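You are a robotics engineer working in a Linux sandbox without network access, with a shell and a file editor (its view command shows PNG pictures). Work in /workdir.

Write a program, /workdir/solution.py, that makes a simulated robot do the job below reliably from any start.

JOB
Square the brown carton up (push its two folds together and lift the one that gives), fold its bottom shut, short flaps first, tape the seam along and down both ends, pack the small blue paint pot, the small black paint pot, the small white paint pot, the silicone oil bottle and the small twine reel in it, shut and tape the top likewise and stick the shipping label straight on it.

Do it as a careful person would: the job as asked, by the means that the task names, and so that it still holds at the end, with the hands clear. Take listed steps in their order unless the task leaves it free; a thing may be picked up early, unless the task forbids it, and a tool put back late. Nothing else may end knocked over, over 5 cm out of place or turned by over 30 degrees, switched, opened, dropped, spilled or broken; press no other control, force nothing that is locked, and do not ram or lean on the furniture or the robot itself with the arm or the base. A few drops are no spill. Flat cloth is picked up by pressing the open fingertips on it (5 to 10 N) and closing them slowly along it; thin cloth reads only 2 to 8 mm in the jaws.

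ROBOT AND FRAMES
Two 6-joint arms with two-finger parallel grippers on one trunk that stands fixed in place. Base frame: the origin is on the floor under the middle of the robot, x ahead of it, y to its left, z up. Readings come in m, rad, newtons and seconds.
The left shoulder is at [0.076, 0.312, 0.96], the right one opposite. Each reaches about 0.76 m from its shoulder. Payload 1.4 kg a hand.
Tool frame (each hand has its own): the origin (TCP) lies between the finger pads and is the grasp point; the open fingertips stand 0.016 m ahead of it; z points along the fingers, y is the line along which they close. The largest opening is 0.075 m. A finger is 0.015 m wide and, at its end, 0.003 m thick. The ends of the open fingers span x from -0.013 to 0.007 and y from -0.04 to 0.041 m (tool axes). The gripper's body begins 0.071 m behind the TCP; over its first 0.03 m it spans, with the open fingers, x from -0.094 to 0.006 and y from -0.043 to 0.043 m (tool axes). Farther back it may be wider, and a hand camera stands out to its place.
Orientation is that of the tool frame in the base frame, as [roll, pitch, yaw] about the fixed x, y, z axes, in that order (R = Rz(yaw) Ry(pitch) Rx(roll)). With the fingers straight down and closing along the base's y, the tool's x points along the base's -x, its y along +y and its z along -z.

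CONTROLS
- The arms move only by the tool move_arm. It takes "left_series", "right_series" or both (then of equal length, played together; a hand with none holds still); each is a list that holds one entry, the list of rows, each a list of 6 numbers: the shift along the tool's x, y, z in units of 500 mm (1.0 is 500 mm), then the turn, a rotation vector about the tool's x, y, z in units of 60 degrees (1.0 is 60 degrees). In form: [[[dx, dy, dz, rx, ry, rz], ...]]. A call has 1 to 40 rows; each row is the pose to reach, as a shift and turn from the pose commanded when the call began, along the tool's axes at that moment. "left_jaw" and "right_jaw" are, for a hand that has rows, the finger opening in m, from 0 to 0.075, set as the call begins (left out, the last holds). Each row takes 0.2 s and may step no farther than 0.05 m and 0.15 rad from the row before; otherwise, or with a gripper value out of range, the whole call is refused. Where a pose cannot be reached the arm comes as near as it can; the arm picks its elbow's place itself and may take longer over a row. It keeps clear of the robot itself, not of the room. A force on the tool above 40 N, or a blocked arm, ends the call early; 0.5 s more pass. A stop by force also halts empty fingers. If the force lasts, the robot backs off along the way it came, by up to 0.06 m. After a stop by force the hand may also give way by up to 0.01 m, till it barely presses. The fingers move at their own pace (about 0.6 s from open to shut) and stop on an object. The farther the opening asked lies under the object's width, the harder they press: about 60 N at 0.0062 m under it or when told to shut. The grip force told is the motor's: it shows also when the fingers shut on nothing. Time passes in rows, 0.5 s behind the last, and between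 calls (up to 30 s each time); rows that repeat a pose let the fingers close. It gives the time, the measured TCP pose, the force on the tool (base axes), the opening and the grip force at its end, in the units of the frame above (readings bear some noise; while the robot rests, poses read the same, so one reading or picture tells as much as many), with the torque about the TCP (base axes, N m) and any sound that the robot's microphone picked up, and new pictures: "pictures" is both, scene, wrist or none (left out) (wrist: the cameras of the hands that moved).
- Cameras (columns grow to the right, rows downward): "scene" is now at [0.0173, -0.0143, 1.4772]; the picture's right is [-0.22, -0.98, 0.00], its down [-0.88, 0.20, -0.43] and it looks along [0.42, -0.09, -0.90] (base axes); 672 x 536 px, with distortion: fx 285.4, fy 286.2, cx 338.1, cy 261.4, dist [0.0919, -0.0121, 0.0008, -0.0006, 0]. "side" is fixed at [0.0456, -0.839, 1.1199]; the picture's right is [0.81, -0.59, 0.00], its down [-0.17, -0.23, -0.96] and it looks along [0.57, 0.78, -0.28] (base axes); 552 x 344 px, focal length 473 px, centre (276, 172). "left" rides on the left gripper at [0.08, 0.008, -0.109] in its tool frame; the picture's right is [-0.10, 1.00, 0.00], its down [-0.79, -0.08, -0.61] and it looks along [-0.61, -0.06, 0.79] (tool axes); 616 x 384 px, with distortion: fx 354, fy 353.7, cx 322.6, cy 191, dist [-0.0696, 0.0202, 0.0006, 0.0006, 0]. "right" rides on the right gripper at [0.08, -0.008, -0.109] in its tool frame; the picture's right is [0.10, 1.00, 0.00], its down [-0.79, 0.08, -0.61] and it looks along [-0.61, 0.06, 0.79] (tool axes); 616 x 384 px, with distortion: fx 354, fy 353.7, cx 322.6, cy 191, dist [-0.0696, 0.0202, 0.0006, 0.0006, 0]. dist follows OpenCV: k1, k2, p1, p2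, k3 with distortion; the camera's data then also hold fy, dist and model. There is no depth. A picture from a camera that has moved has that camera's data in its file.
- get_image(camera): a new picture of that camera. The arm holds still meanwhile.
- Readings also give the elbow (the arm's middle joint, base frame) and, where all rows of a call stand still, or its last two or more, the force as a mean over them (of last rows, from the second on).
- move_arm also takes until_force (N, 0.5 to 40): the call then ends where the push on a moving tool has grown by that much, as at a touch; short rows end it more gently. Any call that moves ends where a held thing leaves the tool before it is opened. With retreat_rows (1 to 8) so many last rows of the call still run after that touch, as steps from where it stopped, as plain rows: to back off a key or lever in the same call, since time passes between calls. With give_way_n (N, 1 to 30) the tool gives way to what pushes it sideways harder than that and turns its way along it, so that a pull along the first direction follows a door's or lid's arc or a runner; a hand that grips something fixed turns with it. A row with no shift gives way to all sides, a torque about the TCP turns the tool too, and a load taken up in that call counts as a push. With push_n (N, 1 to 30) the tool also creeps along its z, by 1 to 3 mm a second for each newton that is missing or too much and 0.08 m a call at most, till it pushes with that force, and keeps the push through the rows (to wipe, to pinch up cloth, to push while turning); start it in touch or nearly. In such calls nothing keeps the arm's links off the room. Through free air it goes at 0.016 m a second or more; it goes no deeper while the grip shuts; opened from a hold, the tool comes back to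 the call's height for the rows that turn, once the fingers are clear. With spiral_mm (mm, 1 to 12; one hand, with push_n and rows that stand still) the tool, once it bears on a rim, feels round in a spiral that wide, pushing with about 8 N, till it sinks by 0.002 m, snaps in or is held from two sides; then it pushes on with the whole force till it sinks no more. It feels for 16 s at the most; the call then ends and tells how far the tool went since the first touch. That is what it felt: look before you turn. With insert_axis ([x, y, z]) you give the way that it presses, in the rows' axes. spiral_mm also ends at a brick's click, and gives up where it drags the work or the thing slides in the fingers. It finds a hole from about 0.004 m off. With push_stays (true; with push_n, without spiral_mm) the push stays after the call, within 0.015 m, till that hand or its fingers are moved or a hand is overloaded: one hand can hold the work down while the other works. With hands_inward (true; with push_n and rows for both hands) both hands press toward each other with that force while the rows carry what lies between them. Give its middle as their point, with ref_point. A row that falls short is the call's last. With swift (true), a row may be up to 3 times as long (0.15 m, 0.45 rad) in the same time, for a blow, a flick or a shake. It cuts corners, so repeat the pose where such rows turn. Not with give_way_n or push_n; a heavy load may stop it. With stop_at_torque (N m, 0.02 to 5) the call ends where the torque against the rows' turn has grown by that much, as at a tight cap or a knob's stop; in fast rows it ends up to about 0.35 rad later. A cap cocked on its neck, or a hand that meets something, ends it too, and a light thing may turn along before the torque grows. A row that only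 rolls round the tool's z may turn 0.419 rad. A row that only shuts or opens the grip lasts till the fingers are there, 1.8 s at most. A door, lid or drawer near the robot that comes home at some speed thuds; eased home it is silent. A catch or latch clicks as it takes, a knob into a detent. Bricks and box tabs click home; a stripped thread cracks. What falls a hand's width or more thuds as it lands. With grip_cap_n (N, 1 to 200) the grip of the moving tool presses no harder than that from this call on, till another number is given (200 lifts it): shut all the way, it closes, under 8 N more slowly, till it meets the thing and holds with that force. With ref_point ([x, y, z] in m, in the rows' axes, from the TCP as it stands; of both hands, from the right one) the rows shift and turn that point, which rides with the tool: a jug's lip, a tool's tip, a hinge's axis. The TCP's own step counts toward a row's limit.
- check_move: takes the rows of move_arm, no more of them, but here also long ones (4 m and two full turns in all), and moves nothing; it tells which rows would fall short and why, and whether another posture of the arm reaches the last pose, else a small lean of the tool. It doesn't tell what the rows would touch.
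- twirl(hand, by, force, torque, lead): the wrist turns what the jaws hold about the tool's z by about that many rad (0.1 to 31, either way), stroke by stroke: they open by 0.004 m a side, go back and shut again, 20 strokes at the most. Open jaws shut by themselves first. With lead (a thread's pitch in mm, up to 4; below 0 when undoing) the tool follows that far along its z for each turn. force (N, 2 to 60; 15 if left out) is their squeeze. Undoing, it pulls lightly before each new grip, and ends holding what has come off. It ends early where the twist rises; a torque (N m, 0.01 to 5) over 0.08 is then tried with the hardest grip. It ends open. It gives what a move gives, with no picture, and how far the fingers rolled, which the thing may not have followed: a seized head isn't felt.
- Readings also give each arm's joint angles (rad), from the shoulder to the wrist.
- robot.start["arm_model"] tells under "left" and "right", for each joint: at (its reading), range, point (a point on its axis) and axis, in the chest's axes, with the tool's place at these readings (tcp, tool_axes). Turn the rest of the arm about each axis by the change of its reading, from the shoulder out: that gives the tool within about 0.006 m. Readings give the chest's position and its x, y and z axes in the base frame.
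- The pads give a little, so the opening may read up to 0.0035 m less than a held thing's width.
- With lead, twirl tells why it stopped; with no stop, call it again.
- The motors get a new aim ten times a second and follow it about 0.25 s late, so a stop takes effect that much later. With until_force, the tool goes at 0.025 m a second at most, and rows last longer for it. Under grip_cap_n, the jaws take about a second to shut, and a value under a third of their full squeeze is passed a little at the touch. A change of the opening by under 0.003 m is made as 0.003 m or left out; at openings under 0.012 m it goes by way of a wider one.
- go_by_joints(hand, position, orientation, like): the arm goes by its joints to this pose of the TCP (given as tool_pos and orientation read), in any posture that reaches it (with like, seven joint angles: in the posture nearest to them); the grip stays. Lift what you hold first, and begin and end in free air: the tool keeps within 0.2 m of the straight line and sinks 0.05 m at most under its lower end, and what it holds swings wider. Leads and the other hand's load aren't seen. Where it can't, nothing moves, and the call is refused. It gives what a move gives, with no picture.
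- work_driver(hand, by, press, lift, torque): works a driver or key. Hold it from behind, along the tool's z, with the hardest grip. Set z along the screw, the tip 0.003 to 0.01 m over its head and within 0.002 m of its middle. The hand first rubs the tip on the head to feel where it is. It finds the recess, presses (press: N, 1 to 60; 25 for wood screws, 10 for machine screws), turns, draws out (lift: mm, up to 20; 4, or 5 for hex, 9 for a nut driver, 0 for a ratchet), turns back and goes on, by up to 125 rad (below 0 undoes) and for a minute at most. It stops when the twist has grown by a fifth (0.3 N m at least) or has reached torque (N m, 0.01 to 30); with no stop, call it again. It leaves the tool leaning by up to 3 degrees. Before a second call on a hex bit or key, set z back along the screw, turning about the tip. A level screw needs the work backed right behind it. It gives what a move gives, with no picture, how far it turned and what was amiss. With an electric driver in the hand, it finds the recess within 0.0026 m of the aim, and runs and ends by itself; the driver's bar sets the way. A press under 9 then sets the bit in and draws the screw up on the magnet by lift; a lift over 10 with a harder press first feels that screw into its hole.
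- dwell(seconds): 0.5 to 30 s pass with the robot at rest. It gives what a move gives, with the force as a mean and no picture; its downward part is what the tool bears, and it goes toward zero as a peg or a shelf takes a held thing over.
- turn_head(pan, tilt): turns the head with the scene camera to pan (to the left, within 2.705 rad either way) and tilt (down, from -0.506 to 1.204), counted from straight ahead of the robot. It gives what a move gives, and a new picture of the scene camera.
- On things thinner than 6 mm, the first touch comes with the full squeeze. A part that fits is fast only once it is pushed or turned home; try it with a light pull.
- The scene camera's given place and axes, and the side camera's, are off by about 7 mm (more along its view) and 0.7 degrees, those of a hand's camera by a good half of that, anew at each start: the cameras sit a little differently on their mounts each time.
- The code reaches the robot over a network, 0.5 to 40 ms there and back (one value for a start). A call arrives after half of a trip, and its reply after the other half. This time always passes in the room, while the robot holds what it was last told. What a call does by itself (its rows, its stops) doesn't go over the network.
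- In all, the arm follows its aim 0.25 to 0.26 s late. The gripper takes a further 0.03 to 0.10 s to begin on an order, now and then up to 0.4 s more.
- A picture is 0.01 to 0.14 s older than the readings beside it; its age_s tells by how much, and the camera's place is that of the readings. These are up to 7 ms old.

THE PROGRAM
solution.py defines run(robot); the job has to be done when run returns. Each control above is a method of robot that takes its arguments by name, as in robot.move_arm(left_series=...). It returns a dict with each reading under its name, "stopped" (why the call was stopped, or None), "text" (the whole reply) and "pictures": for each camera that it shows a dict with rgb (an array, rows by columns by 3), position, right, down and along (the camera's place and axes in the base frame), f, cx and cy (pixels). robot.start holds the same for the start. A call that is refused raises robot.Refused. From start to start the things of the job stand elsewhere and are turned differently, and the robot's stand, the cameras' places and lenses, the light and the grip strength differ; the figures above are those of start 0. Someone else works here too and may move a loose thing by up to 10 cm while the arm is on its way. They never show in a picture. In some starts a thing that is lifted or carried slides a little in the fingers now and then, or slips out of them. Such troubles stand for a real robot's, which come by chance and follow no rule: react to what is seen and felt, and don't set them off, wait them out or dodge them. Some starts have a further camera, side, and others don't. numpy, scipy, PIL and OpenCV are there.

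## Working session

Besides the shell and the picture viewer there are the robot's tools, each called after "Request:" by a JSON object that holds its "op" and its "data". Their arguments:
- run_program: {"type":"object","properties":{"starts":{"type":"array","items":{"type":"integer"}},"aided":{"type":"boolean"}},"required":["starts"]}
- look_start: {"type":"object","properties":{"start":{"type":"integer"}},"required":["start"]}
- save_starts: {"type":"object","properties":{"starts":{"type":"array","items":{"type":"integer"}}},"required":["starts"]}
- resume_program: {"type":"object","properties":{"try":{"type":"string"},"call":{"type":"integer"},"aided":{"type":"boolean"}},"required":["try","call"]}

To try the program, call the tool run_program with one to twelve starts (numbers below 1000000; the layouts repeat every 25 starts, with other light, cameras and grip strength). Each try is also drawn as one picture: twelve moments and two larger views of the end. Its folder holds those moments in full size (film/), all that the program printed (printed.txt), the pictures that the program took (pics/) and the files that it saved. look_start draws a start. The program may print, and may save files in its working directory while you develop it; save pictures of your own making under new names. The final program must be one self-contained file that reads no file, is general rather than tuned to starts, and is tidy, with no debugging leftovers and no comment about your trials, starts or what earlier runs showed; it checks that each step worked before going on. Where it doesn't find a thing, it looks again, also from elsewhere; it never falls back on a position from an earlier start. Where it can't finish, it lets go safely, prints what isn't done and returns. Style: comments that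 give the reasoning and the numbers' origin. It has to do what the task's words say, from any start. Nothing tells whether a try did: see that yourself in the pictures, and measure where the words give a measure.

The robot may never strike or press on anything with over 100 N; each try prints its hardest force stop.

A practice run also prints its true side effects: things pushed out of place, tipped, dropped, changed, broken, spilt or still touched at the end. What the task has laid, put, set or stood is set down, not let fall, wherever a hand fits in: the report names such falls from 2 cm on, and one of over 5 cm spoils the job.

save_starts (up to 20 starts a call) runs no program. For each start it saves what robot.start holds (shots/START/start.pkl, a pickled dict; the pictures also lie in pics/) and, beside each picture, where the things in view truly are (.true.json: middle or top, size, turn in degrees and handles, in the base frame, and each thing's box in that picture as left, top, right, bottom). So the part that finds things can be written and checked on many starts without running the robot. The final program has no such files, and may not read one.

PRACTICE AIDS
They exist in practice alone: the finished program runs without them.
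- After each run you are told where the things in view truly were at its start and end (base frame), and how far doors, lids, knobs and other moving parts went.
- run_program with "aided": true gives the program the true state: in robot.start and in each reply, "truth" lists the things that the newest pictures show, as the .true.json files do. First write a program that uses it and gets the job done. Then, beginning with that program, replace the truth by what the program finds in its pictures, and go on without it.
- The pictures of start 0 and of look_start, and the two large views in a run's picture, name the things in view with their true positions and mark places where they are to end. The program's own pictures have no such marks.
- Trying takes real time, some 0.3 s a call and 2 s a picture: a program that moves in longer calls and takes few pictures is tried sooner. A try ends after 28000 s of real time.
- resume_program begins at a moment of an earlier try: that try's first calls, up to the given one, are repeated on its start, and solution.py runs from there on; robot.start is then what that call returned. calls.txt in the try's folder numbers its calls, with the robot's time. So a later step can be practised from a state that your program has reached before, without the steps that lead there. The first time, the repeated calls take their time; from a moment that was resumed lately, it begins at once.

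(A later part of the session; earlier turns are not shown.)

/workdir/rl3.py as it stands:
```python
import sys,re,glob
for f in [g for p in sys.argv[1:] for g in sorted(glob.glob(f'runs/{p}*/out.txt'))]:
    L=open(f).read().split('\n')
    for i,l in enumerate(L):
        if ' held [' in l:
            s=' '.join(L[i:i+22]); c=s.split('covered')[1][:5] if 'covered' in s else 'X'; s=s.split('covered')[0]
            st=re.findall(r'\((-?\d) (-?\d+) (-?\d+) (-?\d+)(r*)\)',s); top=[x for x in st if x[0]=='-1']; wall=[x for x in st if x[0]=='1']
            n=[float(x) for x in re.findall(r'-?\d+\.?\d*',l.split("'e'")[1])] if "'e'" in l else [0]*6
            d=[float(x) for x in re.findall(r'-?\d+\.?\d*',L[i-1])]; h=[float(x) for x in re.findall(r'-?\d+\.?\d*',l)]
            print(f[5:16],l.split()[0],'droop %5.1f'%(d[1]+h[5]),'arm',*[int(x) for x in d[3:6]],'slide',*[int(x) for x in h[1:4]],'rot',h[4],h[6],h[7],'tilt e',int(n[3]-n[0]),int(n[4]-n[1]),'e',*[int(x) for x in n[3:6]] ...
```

```bash
cd /workdir && sed -n 480,1004p src/p5_job.py
```

```text
        trace('far', self.carton.pose)  #dev
        self.right.go(pinching(62), step=0.012)
        self.release_flap(FAR, pinching, SPRUNG - 6)

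    def fold_flaps(self):
        """Fold those flaps that stand open, the short ones first."""
        carton = self.carton
        steps = [(LEFT, lambda: self.crease_flap(LEFT)), (RIGHT, lambda: self.crease_flap(RIGHT)),
                 (NEAR, self.fold_near_flap), (FAR, self.fold_far_flap)]
        for side, step in steps:
            # Over the packed things the right flap is folded together with the near one.
            if (side in carton.in_view() and carton.flaps[side] < (70 if side % 2 else FOLDED)
                    and (side != RIGHT or carton.rim == BOTTOM_UP)):
                # Till a short flap braces it, the carton shears when it is squeezed.
                self.place_carton(self.home, 0.035 if carton.rim == UPRIGHT or side != LEFT else 0.08)
                step()
                self.park()
                self.locate_carton()
                if carton.flaps[side] < 30:
                    raise Trouble('a flap still stands open')

    def press_flaps(self):
        """The shut right fingers lie across both long flaps and press them down near the right end.

        The flaps' sideways pushes cancel, so that the empty carton stays where it is.
        """
        arm, carton = self.right, self.carton

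        def poses(lean):
            heights = *np.linspace(FLAP * np.cos(np.radians(carton.flaps[FAR])), CARD, 6), CARD
            return [touching(carton.point(0.046, -0.055, z), carton.aim(*lean, -90)) for z in heights]

        lean = arm.choose(itertools.product((0, 10, 20, 30), (50, 55, 60)), lambda lean: poses(lean)[::6],
                          cost=lambda lean: abs(lean[0] - 20) / 1000 + abs(lean[1] - 55) / 500)[0]
        if VERBOSE: print('   bar lean', lean, np.round(arm.chosen, 3))  #dev
        self.hover_over(arm, lambda: poses(lean)[0])
        arm.lead(poses(lean), 8)
        trace('bar', carton.pose)  #dev
        if app(arm.pose, TIP)[2] > carton.point(0, 0, 0.024)[2]:
            raise Trouble('the long flaps do not go down')
        carton.flaps[[NEAR, FAR]] = 78

    def hold_flaps(self):
        """Each left fingertip keeps one long flap down near the left end, with 10 N between them.

        Sprung flaps lie too far apart to be caught by them, so the right hand presses them down first.
        """
        arm, carton, opening = self.left, self.carton, 0.044

        def poses():
            # Leaning less, the hand would not reach; from 50 degrees on the fingertips lose their hold.
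            return [touching(app(carton.flap(NEAR, angle), [0, -0.072, 0.055]), carton.aim(-68, 37),
                             HEEL - [0, opening / 2, 0]) for angle in (*carton.way_down(NEAR, 88), 92, 92)]

        sprung = carton.flaps[FAR] < 70
        if sprung:
            self.press_flaps()
        self.approach(lambda near: self.locate_carton(near, [arm]) if near else carton.pose,
                      lambda: arm.travel(moved(poses()[0], UP * 0.035), self.clutter(), opening, 0.015))
        arm.lead([moved(poses()[0], UP * 0.012), *poses()], 12, part=HEEL)
        # The push to the right stands against the roller's.
        arm.go(arm.pose, push=carton.pose[:3, :3] @ [0, -2.5, -10], part=HEEL, step=0.01)
        trace(f'held {np.degrees(np.arccos(-arm.pose[2, 2])):.0f}', carton.pose)  #dev
        # The short flaps under them may keep them 10 degrees up, till the roller comes.
        if app(arm.pose, HEEL)[2] > carton.point(0, 0, 0.027)[2]:
            raise Trouble('the long flaps do not go down')
        carton.flaps = SHUT.copy()
        if sprung:
            self.right.go(moved(self.right.pose, UP * 0.05), step=0.015)
            self.park(self.right)
        self.locate_carton(True, free=[self.right])
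        if carton.flaps.min() < 70:
            raise Trouble('a flap still stands open')
        x, y, _ = app(inv(carton.pose) @ arm.pose, HEEL)
        if abs(x) > 0.014 or not 0.045 < y < 0.095:
            raise Trouble('the carton has slid from under the fingers')

    # ----- Taping -----

    def tape_half(self):
        """Lay a strip from halfway down the right wall, over the edge, to 40 mm past the middle.

        The gun cannot be brought down the left wall, so the carton is turned round for the other half.
        """
        left, right, carton = self.left, self.right, self.carton
        self.fold_flaps()
        self.place_carton(self.home, 0.025)
        self.hold_flaps()
        self.take_gun(WORKING_GRIP, free=[right])
        right.travel(Roller.pose(carton, -0.16, 0.01) @ self.grip, self.clutter())
        trace_gun('there')  #dev
        right.lead([Roller.pose(carton, -0.16, 0.01) @ self.grip] * 2, 12)
        grip = self.see_gun_in_hand()
        # The wall is 101 mm high, and the top's strip has to begin on bare card, above the bottom's.
        start = -0.05 if carton.rim == BOTTOM_UP else -0.045
        right.lead([Roller.pose(carton, -0.135, z) @ grip for z in (-0.025, start, start)], 12)
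        self.rig.heard, roller = '', Roller(right, carton, grip)
        wall = roller.climb(start)
        trace('corner', carton.pose)  #dev
        roller.run(wall + 0.06)
        # By now the tape holds the flaps, and the gun needs the left hand's place.
        left.go(left.pose, moved(left.pose, carton.pose[:3, :3] @ [0, 0.07, 0.02]), step=0.02)
        self.park(left)
        roller.run(0.04)
        trace('laid', carton.pose)  #dev
        # Lifting the gun draws the tape across the blade.
        right.go(*[Roller.pose(carton, 0.04, z, 15) @ grip for z in (0.045, 0.14)], step=0.015)
        if VERBOSE: print('   heard', self.rig.heard.count('rip'), self.rig.heard.count('snap'))  #dev
        trace_gun('cut')  #dev
        self.put_gun(self.gun_rest)
        self.park()
        self.locate_carton()
        self.check_tape()

    def check_tape(self):
        carton, picture = self.carton, self.look_at_end()
        taped = self.tape_on_end(picture)
        # The strip is 48 mm wide: 12 grid places, so 72 of them are 24 mm of its length.
        if (taped[:, 1] > carton.rim - 0.04).sum() < 72:
            raise Trouble('the tape does not run down the end')
        seam = app(carton.pose, cuboid((-0.006, 0.006), np.arange(-0.095, 0.01, 0.005), [carton.rim + CARD]))
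        for each in (picture, self.eye.scene()):
            # Where the tape mirrors a lamp it shows neither its own colour nor the card's.
            covered = each.at(np.maximum(each.layer('tape'), 1 - each.layer('card')), each.project(seam)).mean()
            print('   covered', round(covered, 2))  #dev
            if covered > 0.75:
                return
        raise Trouble('the tape does not cover the seam')

    # ----- Packing -----

    def grasp(self, arm, item, foot, tilts=None):
        """The best tool pose on the top of an item that stands at foot, and its merit."""
        top = foot[:3, 3] + UP * item.grip
        if arm is self.right:
            # A lean across the fingers gains reach; as they shut, the item rocks into line with them.
            options = [(Rz(heading) @ Rx(lean) @ PACKING_AIM, lean / 150)
                       for heading in range(-120, -14, 15) for lean in (0, 5, 10, 15)]
        else:
            options = [(aim(arm.heading(top) + aside, tilt), abs(aside) / 1000 + tilt / 1000)
                       for aside in range(-45, 46, 15) for tilt in tilts or (15, 25, 35)]
        (R, _), merit = arm.choose(options, lambda option: [frame(top + UP * z, option[0]) for z in (0, 0.05)],
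                                   self.clutter(item), ITEM_JAW, cost=lambda option: option[1])
        return frame(top, R), merit

    def take_item(self, arm, item, tilts=None):
        def pose():
            return self.grasp(arm, item, self.items[item], tilts)[0]

        def hover():
            # 20 mm toward the camera's side, so that it sees the whole item.
            arm.travel(moved(pose() @ frame([0.02, 0, 0]), UP * 0.05), self.clutter(), ITEM_JAW, 0.015)

        self.approach(lambda near: self.locate_item(item, near and arm), hover)
        grasp = pose()
        if VERBOSE: print('   grasp', arm.name, np.round(arm.chosen, 3))  #dev
        arm.lead([moved(grasp, UP * z) for z in (0.04, 0.025, 0.01, 0, 0)], 6)
        if arm.grip(0, ITEM_GRIP) > item.held + 0.004:
            # Too deep: the fingertips are on its shoulder.
            arm.grip(0.06)
            arm.lead([moved(grasp, UP * 0.006)] * 2, 6)
            arm.grip(0)
        if abs(arm.opening - item.held) > 0.005:
            raise Trouble(f'the fingers missed the {item.name}')
        trace('grip', self.items[item])  #dev
        # One ball holds all of it that hangs below the fingers; each weighs under 1 N.
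        arm.load = Load([*grasp[2, :3] * (0.02 - item.grip), 0.032], 0.6)
        self.in_hand, self.taken_at = item, grasp
        arm.go(moved(grasp, UP * 0.05), step=0.015)
        self.feel_item(arm)

    def feel_item(self, arm):
        if arm.opening < self.in_hand.held / 2:
            raise Trouble(f'the {self.in_hand.name} has slipped out of the fingers')

    def let_go_item(self, arm, jaw):
        self.feel_item(arm)
        self.in_hand, arm.load = None, Load()
        arm.grip(jaw)

    def set_down(self, arm, pose):
        """Stand the held item on the bench, with the tool at this pose."""
        arm.travel(moved(pose, UP * 0.04), self.clutter(self.in_hand), margin=0.012)
        arm.lead([moved(pose, UP * z) for z in (0.02, 0.006, -0.002)], 5, step=0.012)
        self.let_go_item(arm, ITEM_JAW)
        arm.go(moved(pose, UP * 0.06), step=0.02)

    def relay(self, item):
        """The left hand brings an item to the free place at which the right one takes it best."""
        arm, picture, start = self.left, self.eye.scene(), self.items[item]
        places = [ground(picture, x, y) for x in np.arange(self.edge + 0.04, 0.55, 0.015)
                  for y in np.arange(-0.15, 0.2, 0.015) if np.hypot(x - SHOULDER[0], y + SHOULDER[1]) < 0.56]
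        places = [foot for foot, even in places if even > 0.8]
        if not places:
            raise Trouble('there is no free place between the hands')
        goal = max(places, key=lambda foot: sum(self.grasp(hand, item, foot)[1] for hand in self.rig.arms)
                   - 0.2 * apart(foot, start))
        tilts = max(([15], [25], [35]), key=lambda tilts: sum(self.grasp(arm, item, foot, tilts)[1]
                                                              for foot in (start, goal)))
        if VERBOSE: print('   relay', goal[:3, 3], len(places), tilts, [round(self.grasp(hand, item, goal)[1], 2) for hand in self.rig.arms])  #dev
        self.take_item(arm, item, tilts)
        self.set_down(arm, self.grasp(arm, item, goal, tilts)[0])
        self.items[item] = goal
        self.park(arm)

    def pack(self, item):
        arm, carton = self.right, self.carton
        if item not in self.items:
            return
        self.place_carton(self.home, 0.035)
        picture = self.eye.scene()
        for each in self.items:
            self.locate_item(each, picture=picture)
        if self.grasp(arm, item, self.items[item])[1] < -0.2:
            self.relay(item)
        self.take_item(arm, item)
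        x, y, lean = SLOTS[ITEMS.index(item)]

        def holding(share, z, pitch=0.0):
            """The tool pose with the item's lowest edge z above the floor, that far toward its place."""
            foot = [share * x, np.interp(share, [0, 0.7], [-0.045, y]),
                    2 * CARD + z + item.width / 2 * abs(np.sin(np.radians(share * lean)))]
            return carton.pose @ frame(foot, Rx(pitch) @ Ry(-share * lean) @ Rz(-90)) @ frame(UP * item.grip, PACKING_AIM)

        def way_in():
            # In between the flaps, then aside while still above what is packed. There the hand
            # stands upright for a while, so that the fingers' backs pass the left flap's edge.
            return [holding(0, 0.195), holding(0, 0.14), holding(0.4, 0.1, 9), holding(0.7, 0.075, 9),
                    holding(0.9, 0.04), holding(1, 0.008), holding(1, -0.001)]

        self.approach(lambda near: self.locate_carton(near, [self.left]) if near else carton.pose,
                      lambda: arm.travel(way_in()[0], self.clutter(item), margin=0.015))
        self.feel_item(arm)
        arm.lead(way_in(), 5)
        trace('in', carton.pose)  #dev
        self.feel_item(arm)
        if arm.pose[2, 3] > way_in()[-1][2, 3] + 0.018:
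            raise Trouble(f"the {item.name} does not come down on the carton's floor")
        self.let_go_item(arm, item.held + 0.014)
        del self.items[item]
        arm.go(*way_in()[-3::-1], step=0.02)
        self.park()

    # ----- The label -----

    def take_label(self):
        """Pinch the end that stands out from the feeder, and peel the label off upward."""
        arm = self.left

        def locate(near):
            self.feeder = self.track('label', feeder, self.feeder, range(-30, 31, 15)).pose
            return self.feeder

        def pinch(x, z=0.0):
            # The free end curls up by about 15 mm.
            return self.feeder @ frame([x, 0, 0.015 + z], aim(0, 78, 90))

        self.approach(locate, lambda: arm.travel(pinch(-0.12, 0.01), self.clutter(), 0.03, 0.015))
        # The fingertips take 7 mm of it, and more after a miss; the feeder begins 17 mm before them.
        depth = -0.061 + 0.004 * self.misses
        arm.lead([pinch(x) for x in (-0.1, -0.1, -0.075, depth, depth)])
        trace('at', self.feeder)  #dev
        arm.grip(0, FULL_GRIP)
        arm.go(pinch(depth - 0.005, 0.015), pinch(-0.09, 0.04), pinch(-0.15, 0.08), step=0.01)
        trace('peeled', self.feeder)  #dev
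        picture = self.eye.scene()
        far_end = app(self.feeder, cuboid(np.arange(0.03, 0.055, 0.005), np.arange(-0.03, 0.031, 0.005), [0]))
        print('   on feeder', picture.at(picture.layer('white'), picture.project(far_end)).mean().round(2))  #dev
        if picture.at(picture.layer('white'), picture.project(far_end)).mean() > 0.4:
            raise Trouble('the label is still on its feeder')
        arm.load = Load([0, 0, 0.07, 0.05], 0.01)

    def stick_label(self):
        """The left hand lays it along the seam; the right fingertips hold it, then dab it down."""
        left, right, carton = self.left, self.right, self.carton

        def laying(y, z):
            return touching(carton.point(LABEL_ASIDE, y, CARD + z), carton.aim(-90, 70, 90))

        def dabbing(y, z):
            return touching(carton.point(LABEL_ASIDE, y, CARD + z), carton.aim(90, 15))

        def dab(y):
            right.lead([dabbing(y, 0.018)])
            right.go(dabbing(y, 0), push=-7 * UP, step=0.01)

        if not left.load.weight:
            self.place_carton(self.home)
            self.take_label()
        self.approach(lambda near: self.locate_carton(near, [right]),
                      lambda: left.travel(laying(0.04, 0.11), self.clutter()))
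        # Its free end hangs down, touches first and sticks; the hand gives way as the rest comes down.
        left.lead([laying(y, z) for y, z in ((0.03, 0.08), (0.03, 0.06), (0.036, 0.04), (0.04, 0.025), (0.04, 0.015))], 5)
        trace('laid', carton.pose)  #dev
        right.travel(dabbing(-0.035, 0.04), self.clutter(), 0.035, 0.015)
        dab(-0.035)
        trace('held', carton.pose)  #dev
        left.load = Load()
        left.grip(0.006)
        left.go(*[laying(0.04 + out, 0.015 + out / 5) for out in (0.015, 0.03, 0.06)], step=0.005)
        left.go(laying(0.14, 0.08))
        self.park(left)
        for y in (-0.035, -0.012, 0.012, 0.035):
            if y > -0.03:
                dab(y)
            right.go(dabbing(y, 0.025))
        self.park()
        trace('end', carton.pose)  #dev

    def check_label(self):
        top = self.locate_carton() @ frame([LABEL_ASIDE, 0, UPRIGHT + CARD], Rz(90))
        off = inv(top) @ self.find('label', label, top, (0.06, 0.06), (-20, 0, 20)).pose
        print('   label', (off[:2, 3] * 1000).round(), round(yaw_of(off), 1))  #dev
        if abs(yaw_of(off)) > 8 or abs(off[0, 3]) > HALF_LENGTH - 0.057 or abs(off[1, 3]) > 0.02:
            raise Trouble('the label does not lie straight on the top')

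    # ----- Turning the shut carton -----

    def wring(self, goal, by):
        """Squeeze two facing walls, bring the carton to the goal's place and turn it clockwise.

        The squeeze runs from the left hand to the right one. They reach from where it points ahead
        to where it points to the right, so one stroke turns the carton by about a quarter.
        """
        left, right, carton = self.left, self.right, self.carton

        def hands(place, heading, out=0.0, up=0.0):
            half = (HALF_WIDTH, HALF_LENGTH)[quarters % 2]
            M = frame(place + UP * (carton.rim - 0.03 + up), Rz(heading))
            # The fingertips stand 8 mm to either side, so that the squeeze helps the turn.
            aside = 0.008 * np.clip(by / 30, -1, 1)
            near, far = app(M, [[-half - 0.004 - out, 0.015 + aside, 0], [half + 0.006 + out, 0.015 - aside, 0.01]])
            # Upright, the right hand can follow a quarter turn; leaning, both stay clear of open flaps.
            if by > 45:
                # The left one faces the near wall more squarely, as far as the trunk leaves it room.
                share, swing = np.interp(heading, [-100, 30], [0, 1]), np.interp(place[0], [0.43, 0.46], [0, 8])
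                return (touching(near, aim(-68 + swing * share, 52 + 10 * share, 90)),
                        touching(far, aim(heading, 0), HEEL))
            return touching(near, aim(-68, 48, -90)), touching(far, aim(50, 45, 90))

        def start():
            return carton.pose[:3, 3], yaw_of(carton.pose @ frame(R=Rz(-90 * quarters)))

        def hover():
            right.travel(hands(*start(), 0.028, 0.05)[1], self.clutter(), 0, 0.015)
            left.travel(hands(*start(), 0.035)[0], self.clutter(), 0, 0.015)

        quarters = round((yaw_of(carton.pose) - by / 2 + (45 if by > 45 else 80)) / 90)
        self.approach(self.locate_carton, hover)
        (place, heading), end = start(), goal[:3, 3]
        self.rig.lead([hands(place, heading, out) for out in (0.028, 0.015)])
        # First along the squeeze, which cannot slip; the carton turns a tenth less than the hands.
        line = Rz(heading)[:, 0]
        halfway = place + line * (line @ (end - place))
        way = [(place, heading)] + [(halfway + (end - halfway) * share, heading - 1.1 * by * share)
                                    for share in np.linspace(0, 1, 2 + int(abs(by) / 10))]
        targets = {left: [], right: []}
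        for place, heading in way:
            for arm, pose, part in zip(self.rig.arms, hands(place, heading), (TIP, HEEL)):
                targets[arm].append(arm.target(pose, -5 * arm.side * Rz(heading)[:, 0], part))
        self.rig.play(targets, 0.013)
        trace('wrung', goal)  #dev
        carton.pose = frame(end, Rz(-by) @ carton.pose[:3, :3])
        away = [hands(end, heading, out, up) for out, up in ((0, 0), (0.025, 0), (0.03, 0.06))]
        self.rig.play({arm: [arm.target(pair[k]) for pair in away] for k, arm in enumerate(self.rig.arms)}, 0.02)

    def place_carton(self, goal, near_enough=0.022):
        for strokes in itertools.count():
            self.locate_carton()
            by = (yaw_of(self.carton.pose) - yaw_of(goal) + 45) % 360 - 45
            # The same tolerance holds for the middle and for what the turn does 0.15 m from it.
            if max(apart(self.carton.pose, goal), 0.15 * np.radians(abs(by))) < near_enough:
                return
            if strokes == 5:
                raise Trouble('the carton does not get to its place')
            # Across the robot's view the carton is longer, and the left hand needs room before it.
            farther = max(0.015, 0.45 - goal[0, 3]) if by > 110 else 0
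            self.wring(moved(goal, [farther, 0, 0]), by if by < 110 else 93)
            self.park()

    def turn_round(self):
        self.place_carton(self.home @ frame(R=Rz(180)))
        self.carton.pose = self.carton.pose @ frame(R=Rz(180))

    def lay_down(self):
        """Tip the carton over its far edge on to its side, between the fingertips of both hands."""
        carton, arms = self.carton, self.rig.arms
        self.place_carton(self.home)
        # Where that edge is and how far the carton is tipped. The fingertips cannot bear its whole
        # weight, so the edge stays on the bench. It is drawn near first, or it would end out of reach.
        way = ((HALF_WIDTH, 0), (0.06, 10), (0.03, 18), (0.005, 25), (0.005, 38), (0.005, 52), (0.005, 66),
               (0.003, 76), (-0.025, 88))

        def poses(arm, lean, out=0.0):
            heading, pitch, roll = lean
            # On the wall, 32 mm from its near edge and 30 mm from its lower one. The hands turn half as far.
            pinch = [-0.123, -arm.side * (HALF_LENGTH + 0.004 + out), 0.108]
            return [touching(app(carton.pose, Ry(angle) @ pinch + [x, 0, -0.003]),
                             carton.pose[:3, :3] @ Ry(pitch + angle / 2) @ aim(heading, 90, roll)) for x, angle in way]

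        def lean(arm):
            # The hand stays out of the carton's swing. The more squarely it faces it, the less it slips.
            swing = block(carton.pose, 0.34, 2 * HALF_LENGTH, 0.3)
            return arm.choose(itertools.product(arm.side * np.arange(40, 66, 5), (10, 20, 30), range(-90, 91, 30)),
                              lambda lean: poses(arm, lean)[::2] + poses(arm, lean, 0.035)[:1],
                              [BENCH, swing, *self.clutter('carton')], behind=-0.025,
                              cost=lambda lean: (lean[1] - abs(lean[0])) / 400)[0]

        leans = {arm: lean(arm) for arm in arms}
        print('   flip', *leans.values(), np.round(self.left.chosen, 3), np.round(self.right.chosen, 3))  #dev

        def hover():
            for arm in arms:
                arm.travel(poses(arm, leans[arm], 0.035)[0], self.clutter(), 0)

        self.approach(self.locate_carton, hover)
        self.rig.lead([[poses(arm, leans[arm], out)[0] for arm in arms] for out in (0.035, 0.015, 0.005)])
        across, ahead = carton.pose[:3, 1], {arm: ZERO for arm in arms}
        for pair in zip(*[poses(arm, leans[arm]) for arm in arms]):
            # 9 N of squeeze still let it turn between the fingertips.
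            self.rig.play({arm: [arm.target(moved(pose, ahead[arm]), 9 * arm.side * across)]
                           for arm, pose in zip(arms, pair)}, 0.013)
            # The joints' friction keeps a hand up to 25 mm behind; it is led by that, but not pressed down.
            for arm, pose in zip(arms, pair):
                miss = app(arm.pose, TIP) - app(pose, TIP)
                ahead[arm] = (ahead[arm] - miss + across * (across @ miss)).clip([-0.02, -0.02, -0.012], 0.025)
            trace('flip', carton.pose)  #dev
        self.rig.play({arm: [arm.target(moved(poses(arm, leans[arm], out)[-1], UP * up))
                             for out, up in ((0, 0), (0.035, 0), (0.035, 0.03))] for arm in arms}, 0.015)

    def turn_over(self):
        self.far_flaps, self.turning = SHUT, True
        if self.carton is not None and self.carton.rim == BOTTOM_UP:
            self.lay_down()
            self.see_which_way_up()
        if self.carton is None:
            self.stand_up()
            self.see_which_way_up()
        if self.carton is None or self.carton.rim != UPRIGHT:
            raise Trouble('the carton has not come upright')
        self.turning = False

    def steps(self):
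        def shut(end):
            return [(f'fold the {end} flaps', self.fold_flaps),
                    (f'tape the first half of the {end} seam', self.tape_half),
                    (f'turn the carton round for the rest of the {end} seam', self.turn_round),
                    (f'tape the second half of the {end} seam', self.tape_half)]

        return [('find the things', self.survey), ('make room', self.make_room),
                ('square the carton up', self.square_up), ('stand it up', self.set_up),
                *shut('bottom'), ('turn the carton over', self.turn_over),
                *[(f'pack the {item.name}', lambda item=item: self.pack(item)) for item in ITEMS],
                *shut('top'), ('stick the label on', self.stick_label),
                ('get the label straight', self.check_label), ('put the tape gun back', self.put_gun_back)]

    # ----- When a step does not come off -----

    def back_off(self, arm):
        """Take the strain off a hand, and draw it away from what it works on."""
        self.rig.play({arm: [arm.angles + arm.give(arm.angles)]})
        if arm.load.weight:
            arm.go(moved(arm.pose, UP * np.clip(TABLE + 0.25 - arm.pose[2, 3], 0.02, 0.2)), step=0.02)
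        elif apart(arm.pose, PARKED[arm.name]) > 0.06:
            if arm.squeeze > 0.7 and arm.opening > 0.001:
                arm.grip(min(arm.opening + 0.025, 0.075))
            arm.go(moved(arm.pose @ frame([0, 0, -0.04]), UP * 0.02), step=0.015)

    def let_go(self):
        """Bring the hands clear, and set down the gun or an item that they still hold."""
        def put_away(arm):
            if arm is self.right and self.grip is not None:
                if arm.opening > HANDLE[0]:
                    self.put_gun(self.gun_rest)
                arm.load, self.grip = Load(), None
            elif self.in_hand and arm.load.weight:
                if arm.opening > self.in_hand.held / 2:
                    self.set_down(arm, self.taken_at)
                arm.load, self.in_hand = Load(), None

        for move, arm in itertools.product((self.back_off, put_away, self.park), (self.right, self.left)):
            try:
                move(arm)
            except Trouble as why:
                print(f'While letting go: {why}.')

    def take_stock(self):
        """After a mishap the carton may stand or lie in another way than is thought."""
        if self.edge is None:
            return
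        self.park()
        if self.turning:
            self.see_which_way_up()
        elif self.carton is None:
            self.see_open_carton()
        if self.carton is not None:
            self.see_flaps()

    def attempt(self, name, step):
        """Each step begins by looking at how things are, so it can simply be done again."""
        for self.misses in range(TRIES):
            try:
                if self.misses:
                    self.take_stock()
                step()
                return True
            except Trouble as why:
                print(f'Could not {name}: {why}.')
                print('FAILED', D.n, [f'{f.name}:{f.lineno}' for f in traceback.extract_tb(why.__traceback__)][1:])  #dev
                if not RETRY: return False  #dev
                self.let_go()
        return False


def run(robot):
    job = Job(robot)
    steps = job.steps()
    for done, (name, step) in enumerate(steps):
        if not job.attempt(name, step):
            left_over = steps[done:-1]
            if job.gun_rest is not None and not job.attempt(*steps[-1]):
                left_over.append(steps[-1])
            print('Not done: ' + '; '.join(name for name, _ in left_over) + '.')
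            return
    print('The job is done.')
```

```bash
cd /workdir && cat src/dev.py && cat build.py edit.py s.sh g.sh
```

```text
import sys,os,glob,pickle,traceback,time as _time
np.set_printoptions(precision=3,suppress=True,linewidth=220)
class D: n=0; truth={}; new={}; job=None; t=0; k=0; reply={}; pic=0
_call=Rig.call
def call(self,control,**a):
    D.n+=1; r=_call(self,control,**a); D.t=r.get('time',D.t); D.reply=r
    if control in('get_image','turn_head'): D.new={t['name']:t for t in r.get('truth') or []}; D.truth.update(D.new)
    for k in r:
        if k.startswith(('left hand','right hand')): print('    SHORT',D.n,k,str(r[k])[:200])
    if r.get('heard') and not set(str(r['heard']).replace(',',' ').split())<= {'rip'} and VERBOSE: print('    heard',D.n,r['heard'])
    return r
Rig.call=call
def overlay(p,parts,out=200,zoom=1.5):
    uv=p.project(np.concatenate([a for a,_ in parts])).clip(-200,900); u,v=(uv.min(0)+uv.max(0))/2; k=out/max(np.ptp(uv,axis=0).max()*zoom,50)
    A=np.array([[k,0,out/2-k*u],[0,k,out/2-k*v]]); rgb=p.rgb[:,:,::-1].copy(); rgb[p.hidden]=rgb[p.hidden]//2+np.uint8([60,0,0]); im=cv2.warpAffine(rgb,A,(out,out),flags=cv2.INTER_CUBIC)
    for P,c in parts: cv2.polylines(im,[cv2.convexHull(((p.project(P)*k+A[:,2]).clip(-4000,4000)*16).astype(np.int32))],1,(0,255,0) if c else (255,0,255),1,16,4)
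    return im
def keep(p,parts,tag):
    D.k+=1; im=overlay(p,parts,260); cv2.putText(im,f'{D.n} {tag}',(2,12),0,0.4,(0,255,255)); cv2.imwrite(f'o{D.n:04d}_{D.k:03d}.jpg',im)
def flaps():
    return ' '.join(f"{n.split()[2][0]}{n.split()[3][0]}={v['now']:.0f}" for n,v in sorted(D.new.items(),key=lambda x:x[0].split()[::-1]) if 'now' in v and abs(v['now'])>1 and n.split()[2:]not in(['back','wall'],['right','wall']))
def check(what,seen,p,model):
    M=seen.pose; e=''; t=D.new
    try:
        if 'carton' in what:
            c=D.job.carton
            if c is None: v=t['brown carton']; e=((M[:2,3]-v['centre'][:2])*1000).round(),round(wrapped(yaw_of(M)-v['yaw']-90,180))
            else:
                P={n.split()[2]:np.array(v['pivot']) for n,v in t.items() if n.endswith('flap')}; a,b=('left','right') if 'left' in P and 'right' in P else ('front','back'); e=((M[:3,3]-(P[a]+P[b])/2)[:2]*1000).round()
        elif 'gun' in what: v=t['red tape gun']; e=((M[:3,3]-v['handles'][0])*1000).round(),round(wrapped(yaw_of(M)-v['yaw'],180))
        elif 'label' in what: v=t['shipping label']; e=((M[:3,3]-v['centre'])*1000).round(),round(wrapped(yaw_of(M)-v['yaw']-90,180))
        else: v=[x for n,x in t.items() if what in n][0]; e=((M[:2,3]-v['centre'][:2])*1000).round(),v['tilt']
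    except (KeyError,IndexError): pass
    print(f'   {D.n} {"see" if seen.clear else "SURE" if seen.sure else "UNSURE"} {what}',M[:2,3],round(yaw_of(M)),*([seen.shape.round()] if len(seen.shape) else []),f'{seen.share:.2f} {seen.score:.2f} {seen.doubt[:2].max()*1000:.1f}','e',*(e if isinstance(e,tuple) else [e]),flaps() if 'carton' in what else '')
    keep(p,model(M,*seen.shape),what)
    if not seen.clear or KEEP: p.layers={}; pickle.dump((p.__dict__,what,M,seen.shape,t),open(f'see{D.n:04d}_{D.k:03d}.pkl','wb'))
def check_held(x,share,pics,G,G0):
    v=D.truth.get('red tape gun'); print(f'   {D.n} held',(x[:3]*1000).round(),np.degrees(x[3:]).round(1),round(share,2),'roller moved',((app(G,ROLLER)-app(G0,ROLLER))*1000).round(),v and ('e',((G[:3,3]-v['handles'][0])*1000).round(),((app(G,[0.093,0.019,0])-v['centre'])*1000).round()))
    for p in pics: keep(p,gun(G),'held')
def trace(tag,C,look=True):
    if not VERBOSE: return
    j=D.job; s=''
    for a in j.rig.arms:
        if apart(a.pose,PARKED[a.name])>0.1: s+=f' {a.name[0]} {(app(inv(C)@a.pose,TIP)*1000).round()} o{a.opening*1000:.0f} F{np.round(D.reply.get(a.name+"_ft_force",ZERO))}'
    if look and VERBOSE>1:
        try: j.rig.call('get_image',camera='side')
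        except Trouble: j.rig.call('get_image',camera='scene')
        s+=' '+flaps(); v=D.new.get('brown carton')
        if v and not('pack' in D.name or 'label' in D.name): s+=f" c{np.round(v['centre'],3)} t{v.get('tilt')}" 
    for n,v in D.new.items():
        if VERBOSE>1 and look and ('label' in n and 'label' in D.name or D.name[9:] in n and 'pack' in D.name): s+=f" {n[-3:]} {(app(inv(C),v['centre'])*1000).round()} t{v.get('tilt')} y{round(wrapped(v.get('yaw',0)-yaw_of(C),180))}"
    print(f'    {D.n} {tag}{s}')
def pack_(o):
    if isinstance(o,Item): return ('Item',ITEMS.index(o))
    if isinstance(o,(Rig,Eye,Arm)): return ('skip',)
    if isinstance(o,dict): return ('dict',[(pack_(k),pack_(v)) for k,v in o.items()])
    if isinstance(o,list): return ('list',[pack_(v) for v in o])
    if type(o).__name__ in('Standing','Load'): return ('obj',type(o).__name__,pack_(o.__dict__))
    return ('v',o)
def unpack_(o):
    if o[0]=='Item': return ITEMS[o[1]]
    if o[0]=='dict': return {unpack_(k):unpack_(v) for k,v in o[1] if v[0]!='skip'}
    if o[0]=='list': return [unpack_(v) for v in o[1]]
    if o[0]=='obj': x=object.__new__(globals()[o[1]]); x.__dict__.update(unpack_(o[2])); return x
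    return o[1]
def parts_(j): return [j,j.left,j.right,j.eye]
def save_ck(j):
    pickle.dump(dict(t=D.t,n=D.n,i=D.i,name=D.name,tool=list(j.right.reading[:3,3])+list(j.left.reading[:3,3]),state=[pack_(o.__dict__) for o in parts_(j)]),open(f'ck{D.n:04d}.pkl','wb'))
_place=Job.place_carton
def place_carton(self,*a):
    if getattr(D,'name',0): save_ck(self); print('   ck',D.n)
    return _place(self,*a)
Job.place_carton=place_carton
def run(robot):
    sys.stdout=open('out.txt','w',buffering=1); t=robot.start['time']; first=0; t0=_time.time()
    if t>0:
        for f in sorted(glob.glob('/workdir/runs/*/ck*.pkl'))[::-1]:
            c=pickle.load(open(f,'rb'))
            if abs(c['t']-t)<0.3 and np.allclose(c['tool'],robot.start['right_tool_pos']+robot.start['left_tool_pos'],atol=0.0005): break
        else: print('NO CHECKPOINT'); return
        robot.start=dict(robot.start,pictures=pickle.load(open('/workdir/shots/0/start.pkl','rb'))['pictures'])
    j=D.job=Job(robot)
    if t>0:
        for o,s in zip(parts_(j),c['state']): o.__dict__.update(unpack_(s))
        names=[n for n,_ in j.steps()]; first=names.index(c['name']) if c['name'] in names else c['i']; D.n=c['n']; D.t=t; print('resumed',f)
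    for i,(name,step) in enumerate(j.steps()):
        if i<first: continue
        print(f'== {D.n} t{D.t:.0f} ({_time.time()-t0:.0f}s) {name}')
        D.i,D.name=i,name
        if i: save_ck(j)
        if STOP and name in STOP: break
        try:
            if not j.attempt(name,step): print('GAVE UP'); break
        except Exception: print(traceback.format_exc()); break
    else: print(f'== {D.n} t{D.t:.0f} ({_time.time()-t0:.0f}s) DONE')
_send=Rig.send
def send(self,rows,jaw,options):
    r=_send(self,rows,jaw,options)
    for a,Q in rows.items():
        T=Posture(a.side,Q[-1]).tools[0]; d=apart(T,a.reading); e=Q[-1]-angles_for(a.side,a.reading)[0]
        if d>0.1 or r and 'blocked' in r: print(f'    DEV {D.n} {a.name} {d*1000:.0f}mm {np.degrees(np.linalg.norm(turn_between(T,a.reading))):.0f}deg',e.round(2),len(Q),'STOP' if r else '')
    return r
Rig.send=send
def trace_gun(tag):
    if VERBOSE<2: return
    j=D.job; j.rig.call('get_image',camera='scene'); v=D.new.get('red tape gun')
    if not v: j.rig.call('get_image',camera='right'); v=D.new.get('red tape gun')
    if v:
        G=inv(j.right.pose@inv(j.grip)); a,b=app(G,v['handles'][0]),app(G,v['centre']); print('   gun',D.n,tag,(a*1000).round(),(b*1000).round(),'droop',round(np.degrees(np.arctan2(a[2]-b[2],0.093)),1),'o',round(j.right.opening*1000,1),'N',j.right.squeeze,'t',round(D.t))
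"""build.py final | build.py [VERBOSE=1] [STOP='name'] [RETRY=1] [KEEP=1]"""
import sys,glob,re
text='\n'.join(re.sub(r'^from p\d\w+ import \*  #dev\n','',open(f).read()) for f in sorted(glob.glob('/workdir/src/p[0-9]*.py')))
if sys.argv[1:]==['final']: text=''.join(l for l in text.splitlines(True) if not l.rstrip().endswith('#dev'))
else: text+='\nVERBOSE=0; STOP=None; RETRY=0; KEEP=0\n'+'\n'.join(sys.argv[1:])+'\n'+open('/workdir/src/dev.py').read()
open('/workdir/solution.py','w').write(text); compile(text,'solution.py','exec'); print(len(text.splitlines()),'lines')
"""helpers for editing the sources"""
import re,glob
def files(): return sorted(glob.glob('/workdir/src/*.py'))
def sub(old,new,count=1):
    hits=[f for f in files() if old in open(f).read()]
    assert len(hits)==1,(len(hits),old[:70])
    s=open(hits[0]).read(); assert count==0 or s.count(old)==count,(s.count(old),old[:70]); open(hits[0],'w').write(s.replace(old,new))
def put(name,text,cls=None,after=None):
    """replace def name (or insert after def `after`); empty text deletes"""
    hits=[]; text=text.lstrip("\n")
    for f in files():
        if f.endswith('dev.py'): continue
        s=open(f).read(); a=s.find(f'class {cls}') if cls else 0
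        if a<0: continue
        ind='    ' if (text.startswith(' ') or cls or not text) else ''
        m=re.compile(rf'^(?:{ind}@\w+\n)?{ind}def {after or name}\(',re.M).search(s,a)
        if m:
            e=re.compile(rf'\n\n+(?= {{0,{len(ind)}}}[^ \n])|\n*\Z').search(s,m.end()); hits.append((f,s,m.start(),e))
    assert len(hits)==1,(name,len(hits))
    f,s,a,e=hits[0]; text=text.strip('\n'); gap='\n\n' if text.startswith(' ') else '\n\n\n'
    if after: s=s[:e.start()]+gap+text+s[e.start():]
    elif text: s=s[:a]+text+s[e.start():]
    else: s=s[:a]+s[e.end():]
    open(f,'w').write(s)
#!/bin/bash
# summary of the last n runs
for R in $(ls -d runs/* | tail -${1:-4}); do echo "# $R $(grep '^==' $R/out.txt | tail -1 | cut -c1-70)"; grep "Could not\|FAILED\|While\|GAVE\|Error\|STOP\|heard.*\(thud\|clat\|crack\)\|^   label\|SHORT\|File" $R/out.txt | cut -c1-${W:-170} | head -${N:-14}; done
#!/bin/bash
# g.sh run from to : log between call numbers
awk -v a=$2 -v b=$3 '{n=($1=="=="||$1=="ck"||$1=="FAILED")?$2:$1; if(n~/^[0-9]+$/) c=n+0; if(c>=a&&c<=b) print}' runs/$1*/out.txt | grep -v "^ *ck \|${X:-zzzz}" | sed 's/np.float64//g; s/\([0-9]\)\.\([] ]\)/\1\2/g; s/  */ /g; s/\[ /[/g; s/ \]/]/g; s/see carton/C/' | cut -c1-${W:-200}
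```

```bash
cd /workdir && python rl3.py 120 | head -70; ./g.sh 120_start59 520 600
```

```text
120_start26 334 droop   2.1 arm 3 4 0 slide 0 0 4 rot 0.0 0.2 0.74 tilt e -1 -2 e -10 -12 -1 wall -124 z 14 21 22 23 23 x 2 6 X
120_start26 408 droop   2.9 arm 0 5 1 slide 0 0 3 rot 0.0 0.3 0.74 tilt e 1 -3 e -8 -12 -1 wall -125 z 22 23 23 23 x 2 5  1.0 
120_start26 500 droop   2.6 arm 2 5 1 slide 0 0 4 rot 0.0 0.3 0.79 tilt e 0 -3 e -9 -12 -1 wall -125 z 21 22 22 22 x 1 5  1.0 
120_start26 940 droop   2.5 arm 2 1 0 slide 0 0 3 rot 0.0 -0.0 0.8 tilt e -1 -1 e -9 -10 -2 wall -127 z 19 19 20 20 x -1 4  1.0 
120_start26 1047 droop   2.4 arm 0 2 0 slide -1 0 2 rot -0.1 0.0 0.7 tilt e -1 -2 e -7 -11 0 wall -128 z 20 20 20 20 x 0 4  1.0 
120_start27 334 droop   3.9 arm -9 -4 1 slide -1 0 0 rot -0.0 0.3 0.74 tilt e 2 0 e -4 -2 0 wall -127 z 20 20 20 20 x -1 2  1.0 
120_start27 427 droop   4.2 arm -8 -3 0 slide -2 0 0 rot 0.0 0.2 0.72 tilt e -1 -2 e -5 -4 -1 wall -125 z 20 20 20 21 x -1 2  1.0 
120_start27 844 droop   1.7 arm -3 2 3 slide -1 1 2 rot 0.0 0.6 0.71 tilt e -4 -2 e -10 -6 -3 wall -126 z 20 20 19 19 x 3 7  1.0 
120_start27 936 droop   4.0 arm -9 -1 3 slide -1 0 0 rot -0.1 0.3 0.75 tilt e 1 -1 e -4 -4 0 wall -128 z 23 22 22 22 x 1 6  1.0 
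120_start28 314 droop   1.2 arm 3 -9 -1 slide 0 0 2 rot -0.1 -0.5 0.69 tilt e -3 -1 e 1 0 -10 wall -131 z 12 13 15 16 x -11 -6  1.0 
120_start28 406 droop   2.0 arm -1 -6 1 slide -1 0 1 rot -0.0 -0.3 0.66 tilt e -3 0 e 1 -1 -8 wall -129 z 14 14 16 17 x -9 -5  1.0 
120_start28 802 droop   2.1 arm -3 -7 2 slide -1 0 1 rot 0.1 0.0 0.73 tilt e -1 0 e 2 2 -7 wall -132 z 15 16 16 18 x -4 -1  1.0 
120_start28 906 droop   2.2 arm 0 -9 1 slide 0 0 1 rot 0.0 -0.2 0.73 tilt e -2 0 e 1 2 -8 wall -132 z 14 14 15 16 x -7 -3  0.98
120_start34 377 droop  -2.5 arm 6 -6 -1 slide 0 0 3 rot 0.0 0.2 0.61 tilt e -5 -3 e 6 3 -6 wall -132 z 15 16 17 18 x -9 -3  1.0 
120_start34 469 droop  -3.4 arm 10 -9 -1 slide 0 0 0 rot 0.0 0.3 0.66 tilt e -10 -1 e 6 4 -7 wall -134 z 14 15 16 18 x -8 -4  1.0 
120_start34 955 droop  -2.9 arm 10 -5 1 slide -1 0 2 rot 0.1 0.6 0.66 tilt e -9 -2 e 4 4 -7 wall -135 z 15 16 16 17 x -4 0  1.0 
120_start34 1060 droop   1.9 arm 2 -5 0 slide 0 0 2 rot 0.0 0.3 0.68 tilt e -2 -1 e 8 4 -6 wall -133 z 15 15 16 17 x -8 -3  0.99
120_start35 293 droop  -2.8 arm 13 -12 0 slide 1 0 1 rot 0.0 0.0 0.54 tilt e -10 -2 e -1 3 -10 wall -134 z 14 14 17 19 x -5 -2  0.99
120_start35 385 droop  -2.5 arm 12 -12 0 slide 0 0 1 rot 0.1 -0.3 0.53 tilt e -9 -2 e 1 4 -11 wall -135 z 12 15 x -6 -1 X
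120_start35 441 droop  -2.2 arm 12 -10 1 slide 2 0 2 rot 0.0 -0.0 0.55 tilt e -9 -2 e -1 3 -10 wall -134 z 12 15 14 15 17 19 x -6 -1 X
120_start35 506 droop  -2.1 arm 12 -10 1 slide 0 0 2 rot 0.1 0.0 0.53 tilt e -8 -2 e -1 3 -10 wall -134 z 14 15 17 19 x -5 -1  0.99
120_start44 365 droop  -2.7 arm 4 -11 1 slide -1 0 0 rot 0.0 0.3 0.62 tilt e -10 -1 e -4 -2 -11 wall -136 z 10 11 12 13 x -8 -6  1.0 
120_start44 458 droop   1.7 arm -3 -11 0 slide 0 0 1 rot 0.0 0.3 0.69 tilt e -2 0 e 1 -2 -9 wall -135 z 16 16 17 18 x -6 -1  1.0 
120_start45 426 droop   5.9 arm -7 -8 4 slide -6 0 -3 rot -0.2 0.3 0.6 tilt e 3 -1 e 24 8 -9 wall -127 z 19 20 20 21 x -1 3  0.23
120_start45 519 droop   1.7 arm 10 -14 1 slide -2 0 3 rot -0.0 0.2 0.75 tilt e -7 0 e 16 11 -12 wall -135 z 12 13 16 17 x -7 -4  1.0 
120_start45 624 droop  -2.6 arm 11 -13 2 slide -2 0 1 rot -0.0 0.1 0.64 tilt e -9 0 e 17 11 -12 wall -135 z 14 15 17 18 x -11 -4  1.0 
120_start53 333 droop   1.0 arm 3 -14 2 slide -1 0 1 rot 0.0 0.1 0.64 tilt e -4 1 e 2 5 -12 wall -137 z 12 13 14 16 x -10 -5  1.0 
120_start53 439 droop   0.5 arm 7 -13 2 slide 0 0 2 rot 0.0 0.0 0.74 tilt e -4 0 e 0 4 -12 wall -136 z 12 13 14 15 x -9 -5  1.0 
120_start53 811 droop   0.7 arm 8 -11 1 slide -1 0 2 rot -0.1 0.1 0.71 tilt e -5 0 e -3 2 -12 wall -135 z 11 12 14 14 x -6 -2  0.9 
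120_start53 904 droop  -2.7 arm 13 -12 1 slide -2 0 0 rot 0.0 -0.1 0.73 tilt e -10 0 e -5 3 -13 wall -136 z 11 12 13 14 x -9 -4  1.0 
120_start59 386 droop   4.4 arm -6 -1 4 slide -5 0 -4 rot -0.3 0.4 0.67 tilt e 4 -2 e 13 4 -6 wall -128 z 21 22 22 23 x 0 5  0.02
120_start59 466 droop   2.1 arm 0 -3 1 slide 0 0 2 rot 0.0 0.4 0.72 tilt e 0 -3 e 11 5 -4 wall -131 z 17 18 18 19 x -7 0  1.0 
120_start59 564 droop   2.1 arm 0 -3 1 slide 0 0 3 rot 0.0 0.2 0.75 tilt e 0 -1 e 11 6 -5 wall  z x X
120_start61 294 droop   2.2 arm 2 0 1 slide 0 0 1 rot 0.1 -0.0 0.73 tilt e -1 -2 e 14 -3 -6 wall -129 z 18 19 20 20 x 2 6  1.0 
120_start61 386 droop  -1.8 arm 8 -1 0 slide 0 0 0 rot 0.1 0.0 0.56 tilt e -8 -1 e 12 -2 -7 wall -130 z 17 18 19 19 x -1 2  1.0 
120_start61 772 droop   2.4 arm 2 0 1 slide 0 0 2 rot 0.1 -0.1 0.72 tilt e 0 -2 e 14 -3 -7 wall -128 z 18 19 20 19 x 1 6  0.51
120_start61 848 droop  -2.8 arm 11 -3 1 slide 0 -1 -1 rot 0.1 -0.4 0.64 tilt e -10 -2 e 10 -3 -8 wall -130 z 18 19 19 19 x 1 5  0.97
120_start61 942 droop  -4.2 arm 12 -4 0 slide -1 0 -1 rot 0.0 -0.3 0.64 tilt e -11 -1 e 10 -2 -9 wall -131 z 17 18 19 18 x -1 5  1.0 
120_start70 347 droop   5.3 arm -7 -5 4 slide -5 0 -2 rot -0.2 0.1 0.52 tilt e 3 -2 e 21 8 -8 wall -127 z 19 19 21 22 x -2 2  0.23
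120_start70 422 droop   5.8 arm -6 -5 5 slide -6 0 -3 rot -0.2 0.2 0.65 tilt e 5 -1 e 20 9 -10 wall -129 z 20 21 22 22 x 0 6  0.23
120_start70 498 droop   5.5 arm -9 -3 0 slide 2 0 0 rot -0.1 -0.1 0.55 tilt e 5 0 e 20 10 1 wall -126 z 27 27 27 28 x 9 13  0.37
 523 C [0.471 -0.228] -103 [89 90 90 88 90] 0.95 0.80 1.1 e 
 OPEN [50 90 88 90]
 523 C [0.471 -0.229] -103 [89 49 90 88 90] 0.97 0.80 0.9 e 
 524 C [0.471 -0.229] -103 [89 49 90 89 90] 0.97 0.81 0.8 e 
 527 C [0.472 -0.229] -103 [89 49 90 89 90] 0.98 0.78 1.5 e [2 6] bb=90 fb=90 lb=94 rb=93 lw=88
 530 wrung l [-35 -110 147] o0 F[-1 7 -1] r [9 117 152] o0 F[1 -4 1]
 534 C [0.453 -0.223] 177 [89 49 90 89 90] 0.96 0.84 0.5 e 
== 534 t855 (764s) tape the second half of the bottom seam
 535 C [0.453 -0.223] -3 [89 50 90 86 90] 0.95 0.83 0.6 e 
 537 C [0.453 -0.223] -2 [89 50 90 86 90] 0.94 0.77 0.7 e [4 6] bb=90 fb=90 lb=94 rb=93 lw=88
 548 held 39 l [0 70 191] o44 F[1 1 12]
 549 C [0.453 -0.223] -2 [88 90 90 90 90] 1.00 0.77 0.7 e [3 7] bb=90 fb=90 lb=94 rb=93
 550 see tape gun [0.244 -0.768] 1 0.98 0.85 1.3 e 
 552 see tape gun [0.24 -0.767] 0 0.95 0.88 0.4 e [10 3 0] 1 
 droop [0 0 0] arm [-0 -3 1]
 564 held [0 0 3] [0 2.1 0.2] 0.75 roller moved [4 -1 1] ('e', array([11., 7., -5]), array([11., 6., -5]))
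 heard 565 thud
 lost 565 ['right'] 
Could not tape the second half of the bottom seam: a move ended early: stopped in row 3 (right hand): the held thing left the tool; the commanded pose is now the measured one.
FAILED 565 ['tape_half:2030', 'lead:445', 'play:515']
 572 C [0.454 -0.222] -2 [89 90 90 87 90] 1.00 0.85 0.6 e 
 flaps [90 90 90 90] bb=90 fb=90 lb=94 rb=93 lw=88
 577 C [0.454 -0.222] -2 [89 90 90 89 90] 1.00 0.84 0.6 e 
 579 C [0.453 -0.222] -2 [89 90 90 89 90] 1.00 0.78 0.7 e [4 6] bb=90 fb=90 lb=94 rb=93 lw=88
 585 held 40 l [2 69 192] o44 F[2 1 13]
 586 C [0.454 -0.225] -2 [89 90 90 90 90] 1.00 0.77 0.7 e [4 6] bb=90 fb=90 lb=94 rb=93 bt=1
 587 UNSURE tape gun [0.24 -0.767] 0 0.00 -0.01 10.0 e 
 587 UNSURE tape gun [0.37 -0.659] 0 0.05 0.04 8.7 e 
 588 UNSURE tape gun [0.369 -0.66] 0 0.04 0.04 8.8 e 
 590 UNSURE tape gun [0.19 -0.796] 20 0.00 0.09 10.0 e 
 592 UNSURE tape gun [0.1 -0.82] 30 0.00 0.07 10.0 e 
Could not tape the second half of the bottom seam: the tape gun is not to be seen.
FAILED 592 ['tape_half:2023', 'take_gun:1391', 'approach:1242', 'locate:1385', 'track:1238', 'find:1227']
 598 C [0.453 -0.224] -2 [89 90 90 87 90] 1.00 0.84 0.5 e 
 flaps [90 90 90 90] bb=90 fb=90 lb=94 rb=93 bt=1 lw=88
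```

```bash
cd /workdir && ls runs/120_start59 | grep -v '^o0\|^ck\|^see' ; ls runs/120_start59/film; ls runs/120_start59/pics | tail -5; grep -n "thud\|left the tool" runs/1[01]*/out.txt | cut -c1-150 | head -40
```

```text
calls.txt
film
film.png
out.txt
pics
printed.txt
solution.py
00_0s.png
01_444s.png
02_673s.png
03_821s.png
04_923s.png
05_935s.png
06_947s.png
07_971s.png
08_985s.png
09_1006s.png
10_1009s.png
11_1021s.png
671_scene.png
672_scene.json
672_scene.png
673_scene.json
673_scene.png
runs/100_start26/out.txt:148:    heard 429 thud
runs/100_start26/out.txt:151:Could not tape the first half of the bottom seam: a move was stopped in row 20 (right hand): the held thing left the tool
runs/117_start35/out.txt:210:Could not tape the second half of the bottom seam: a move ended early: stopped in row 7 (right hand): the held thing left
```

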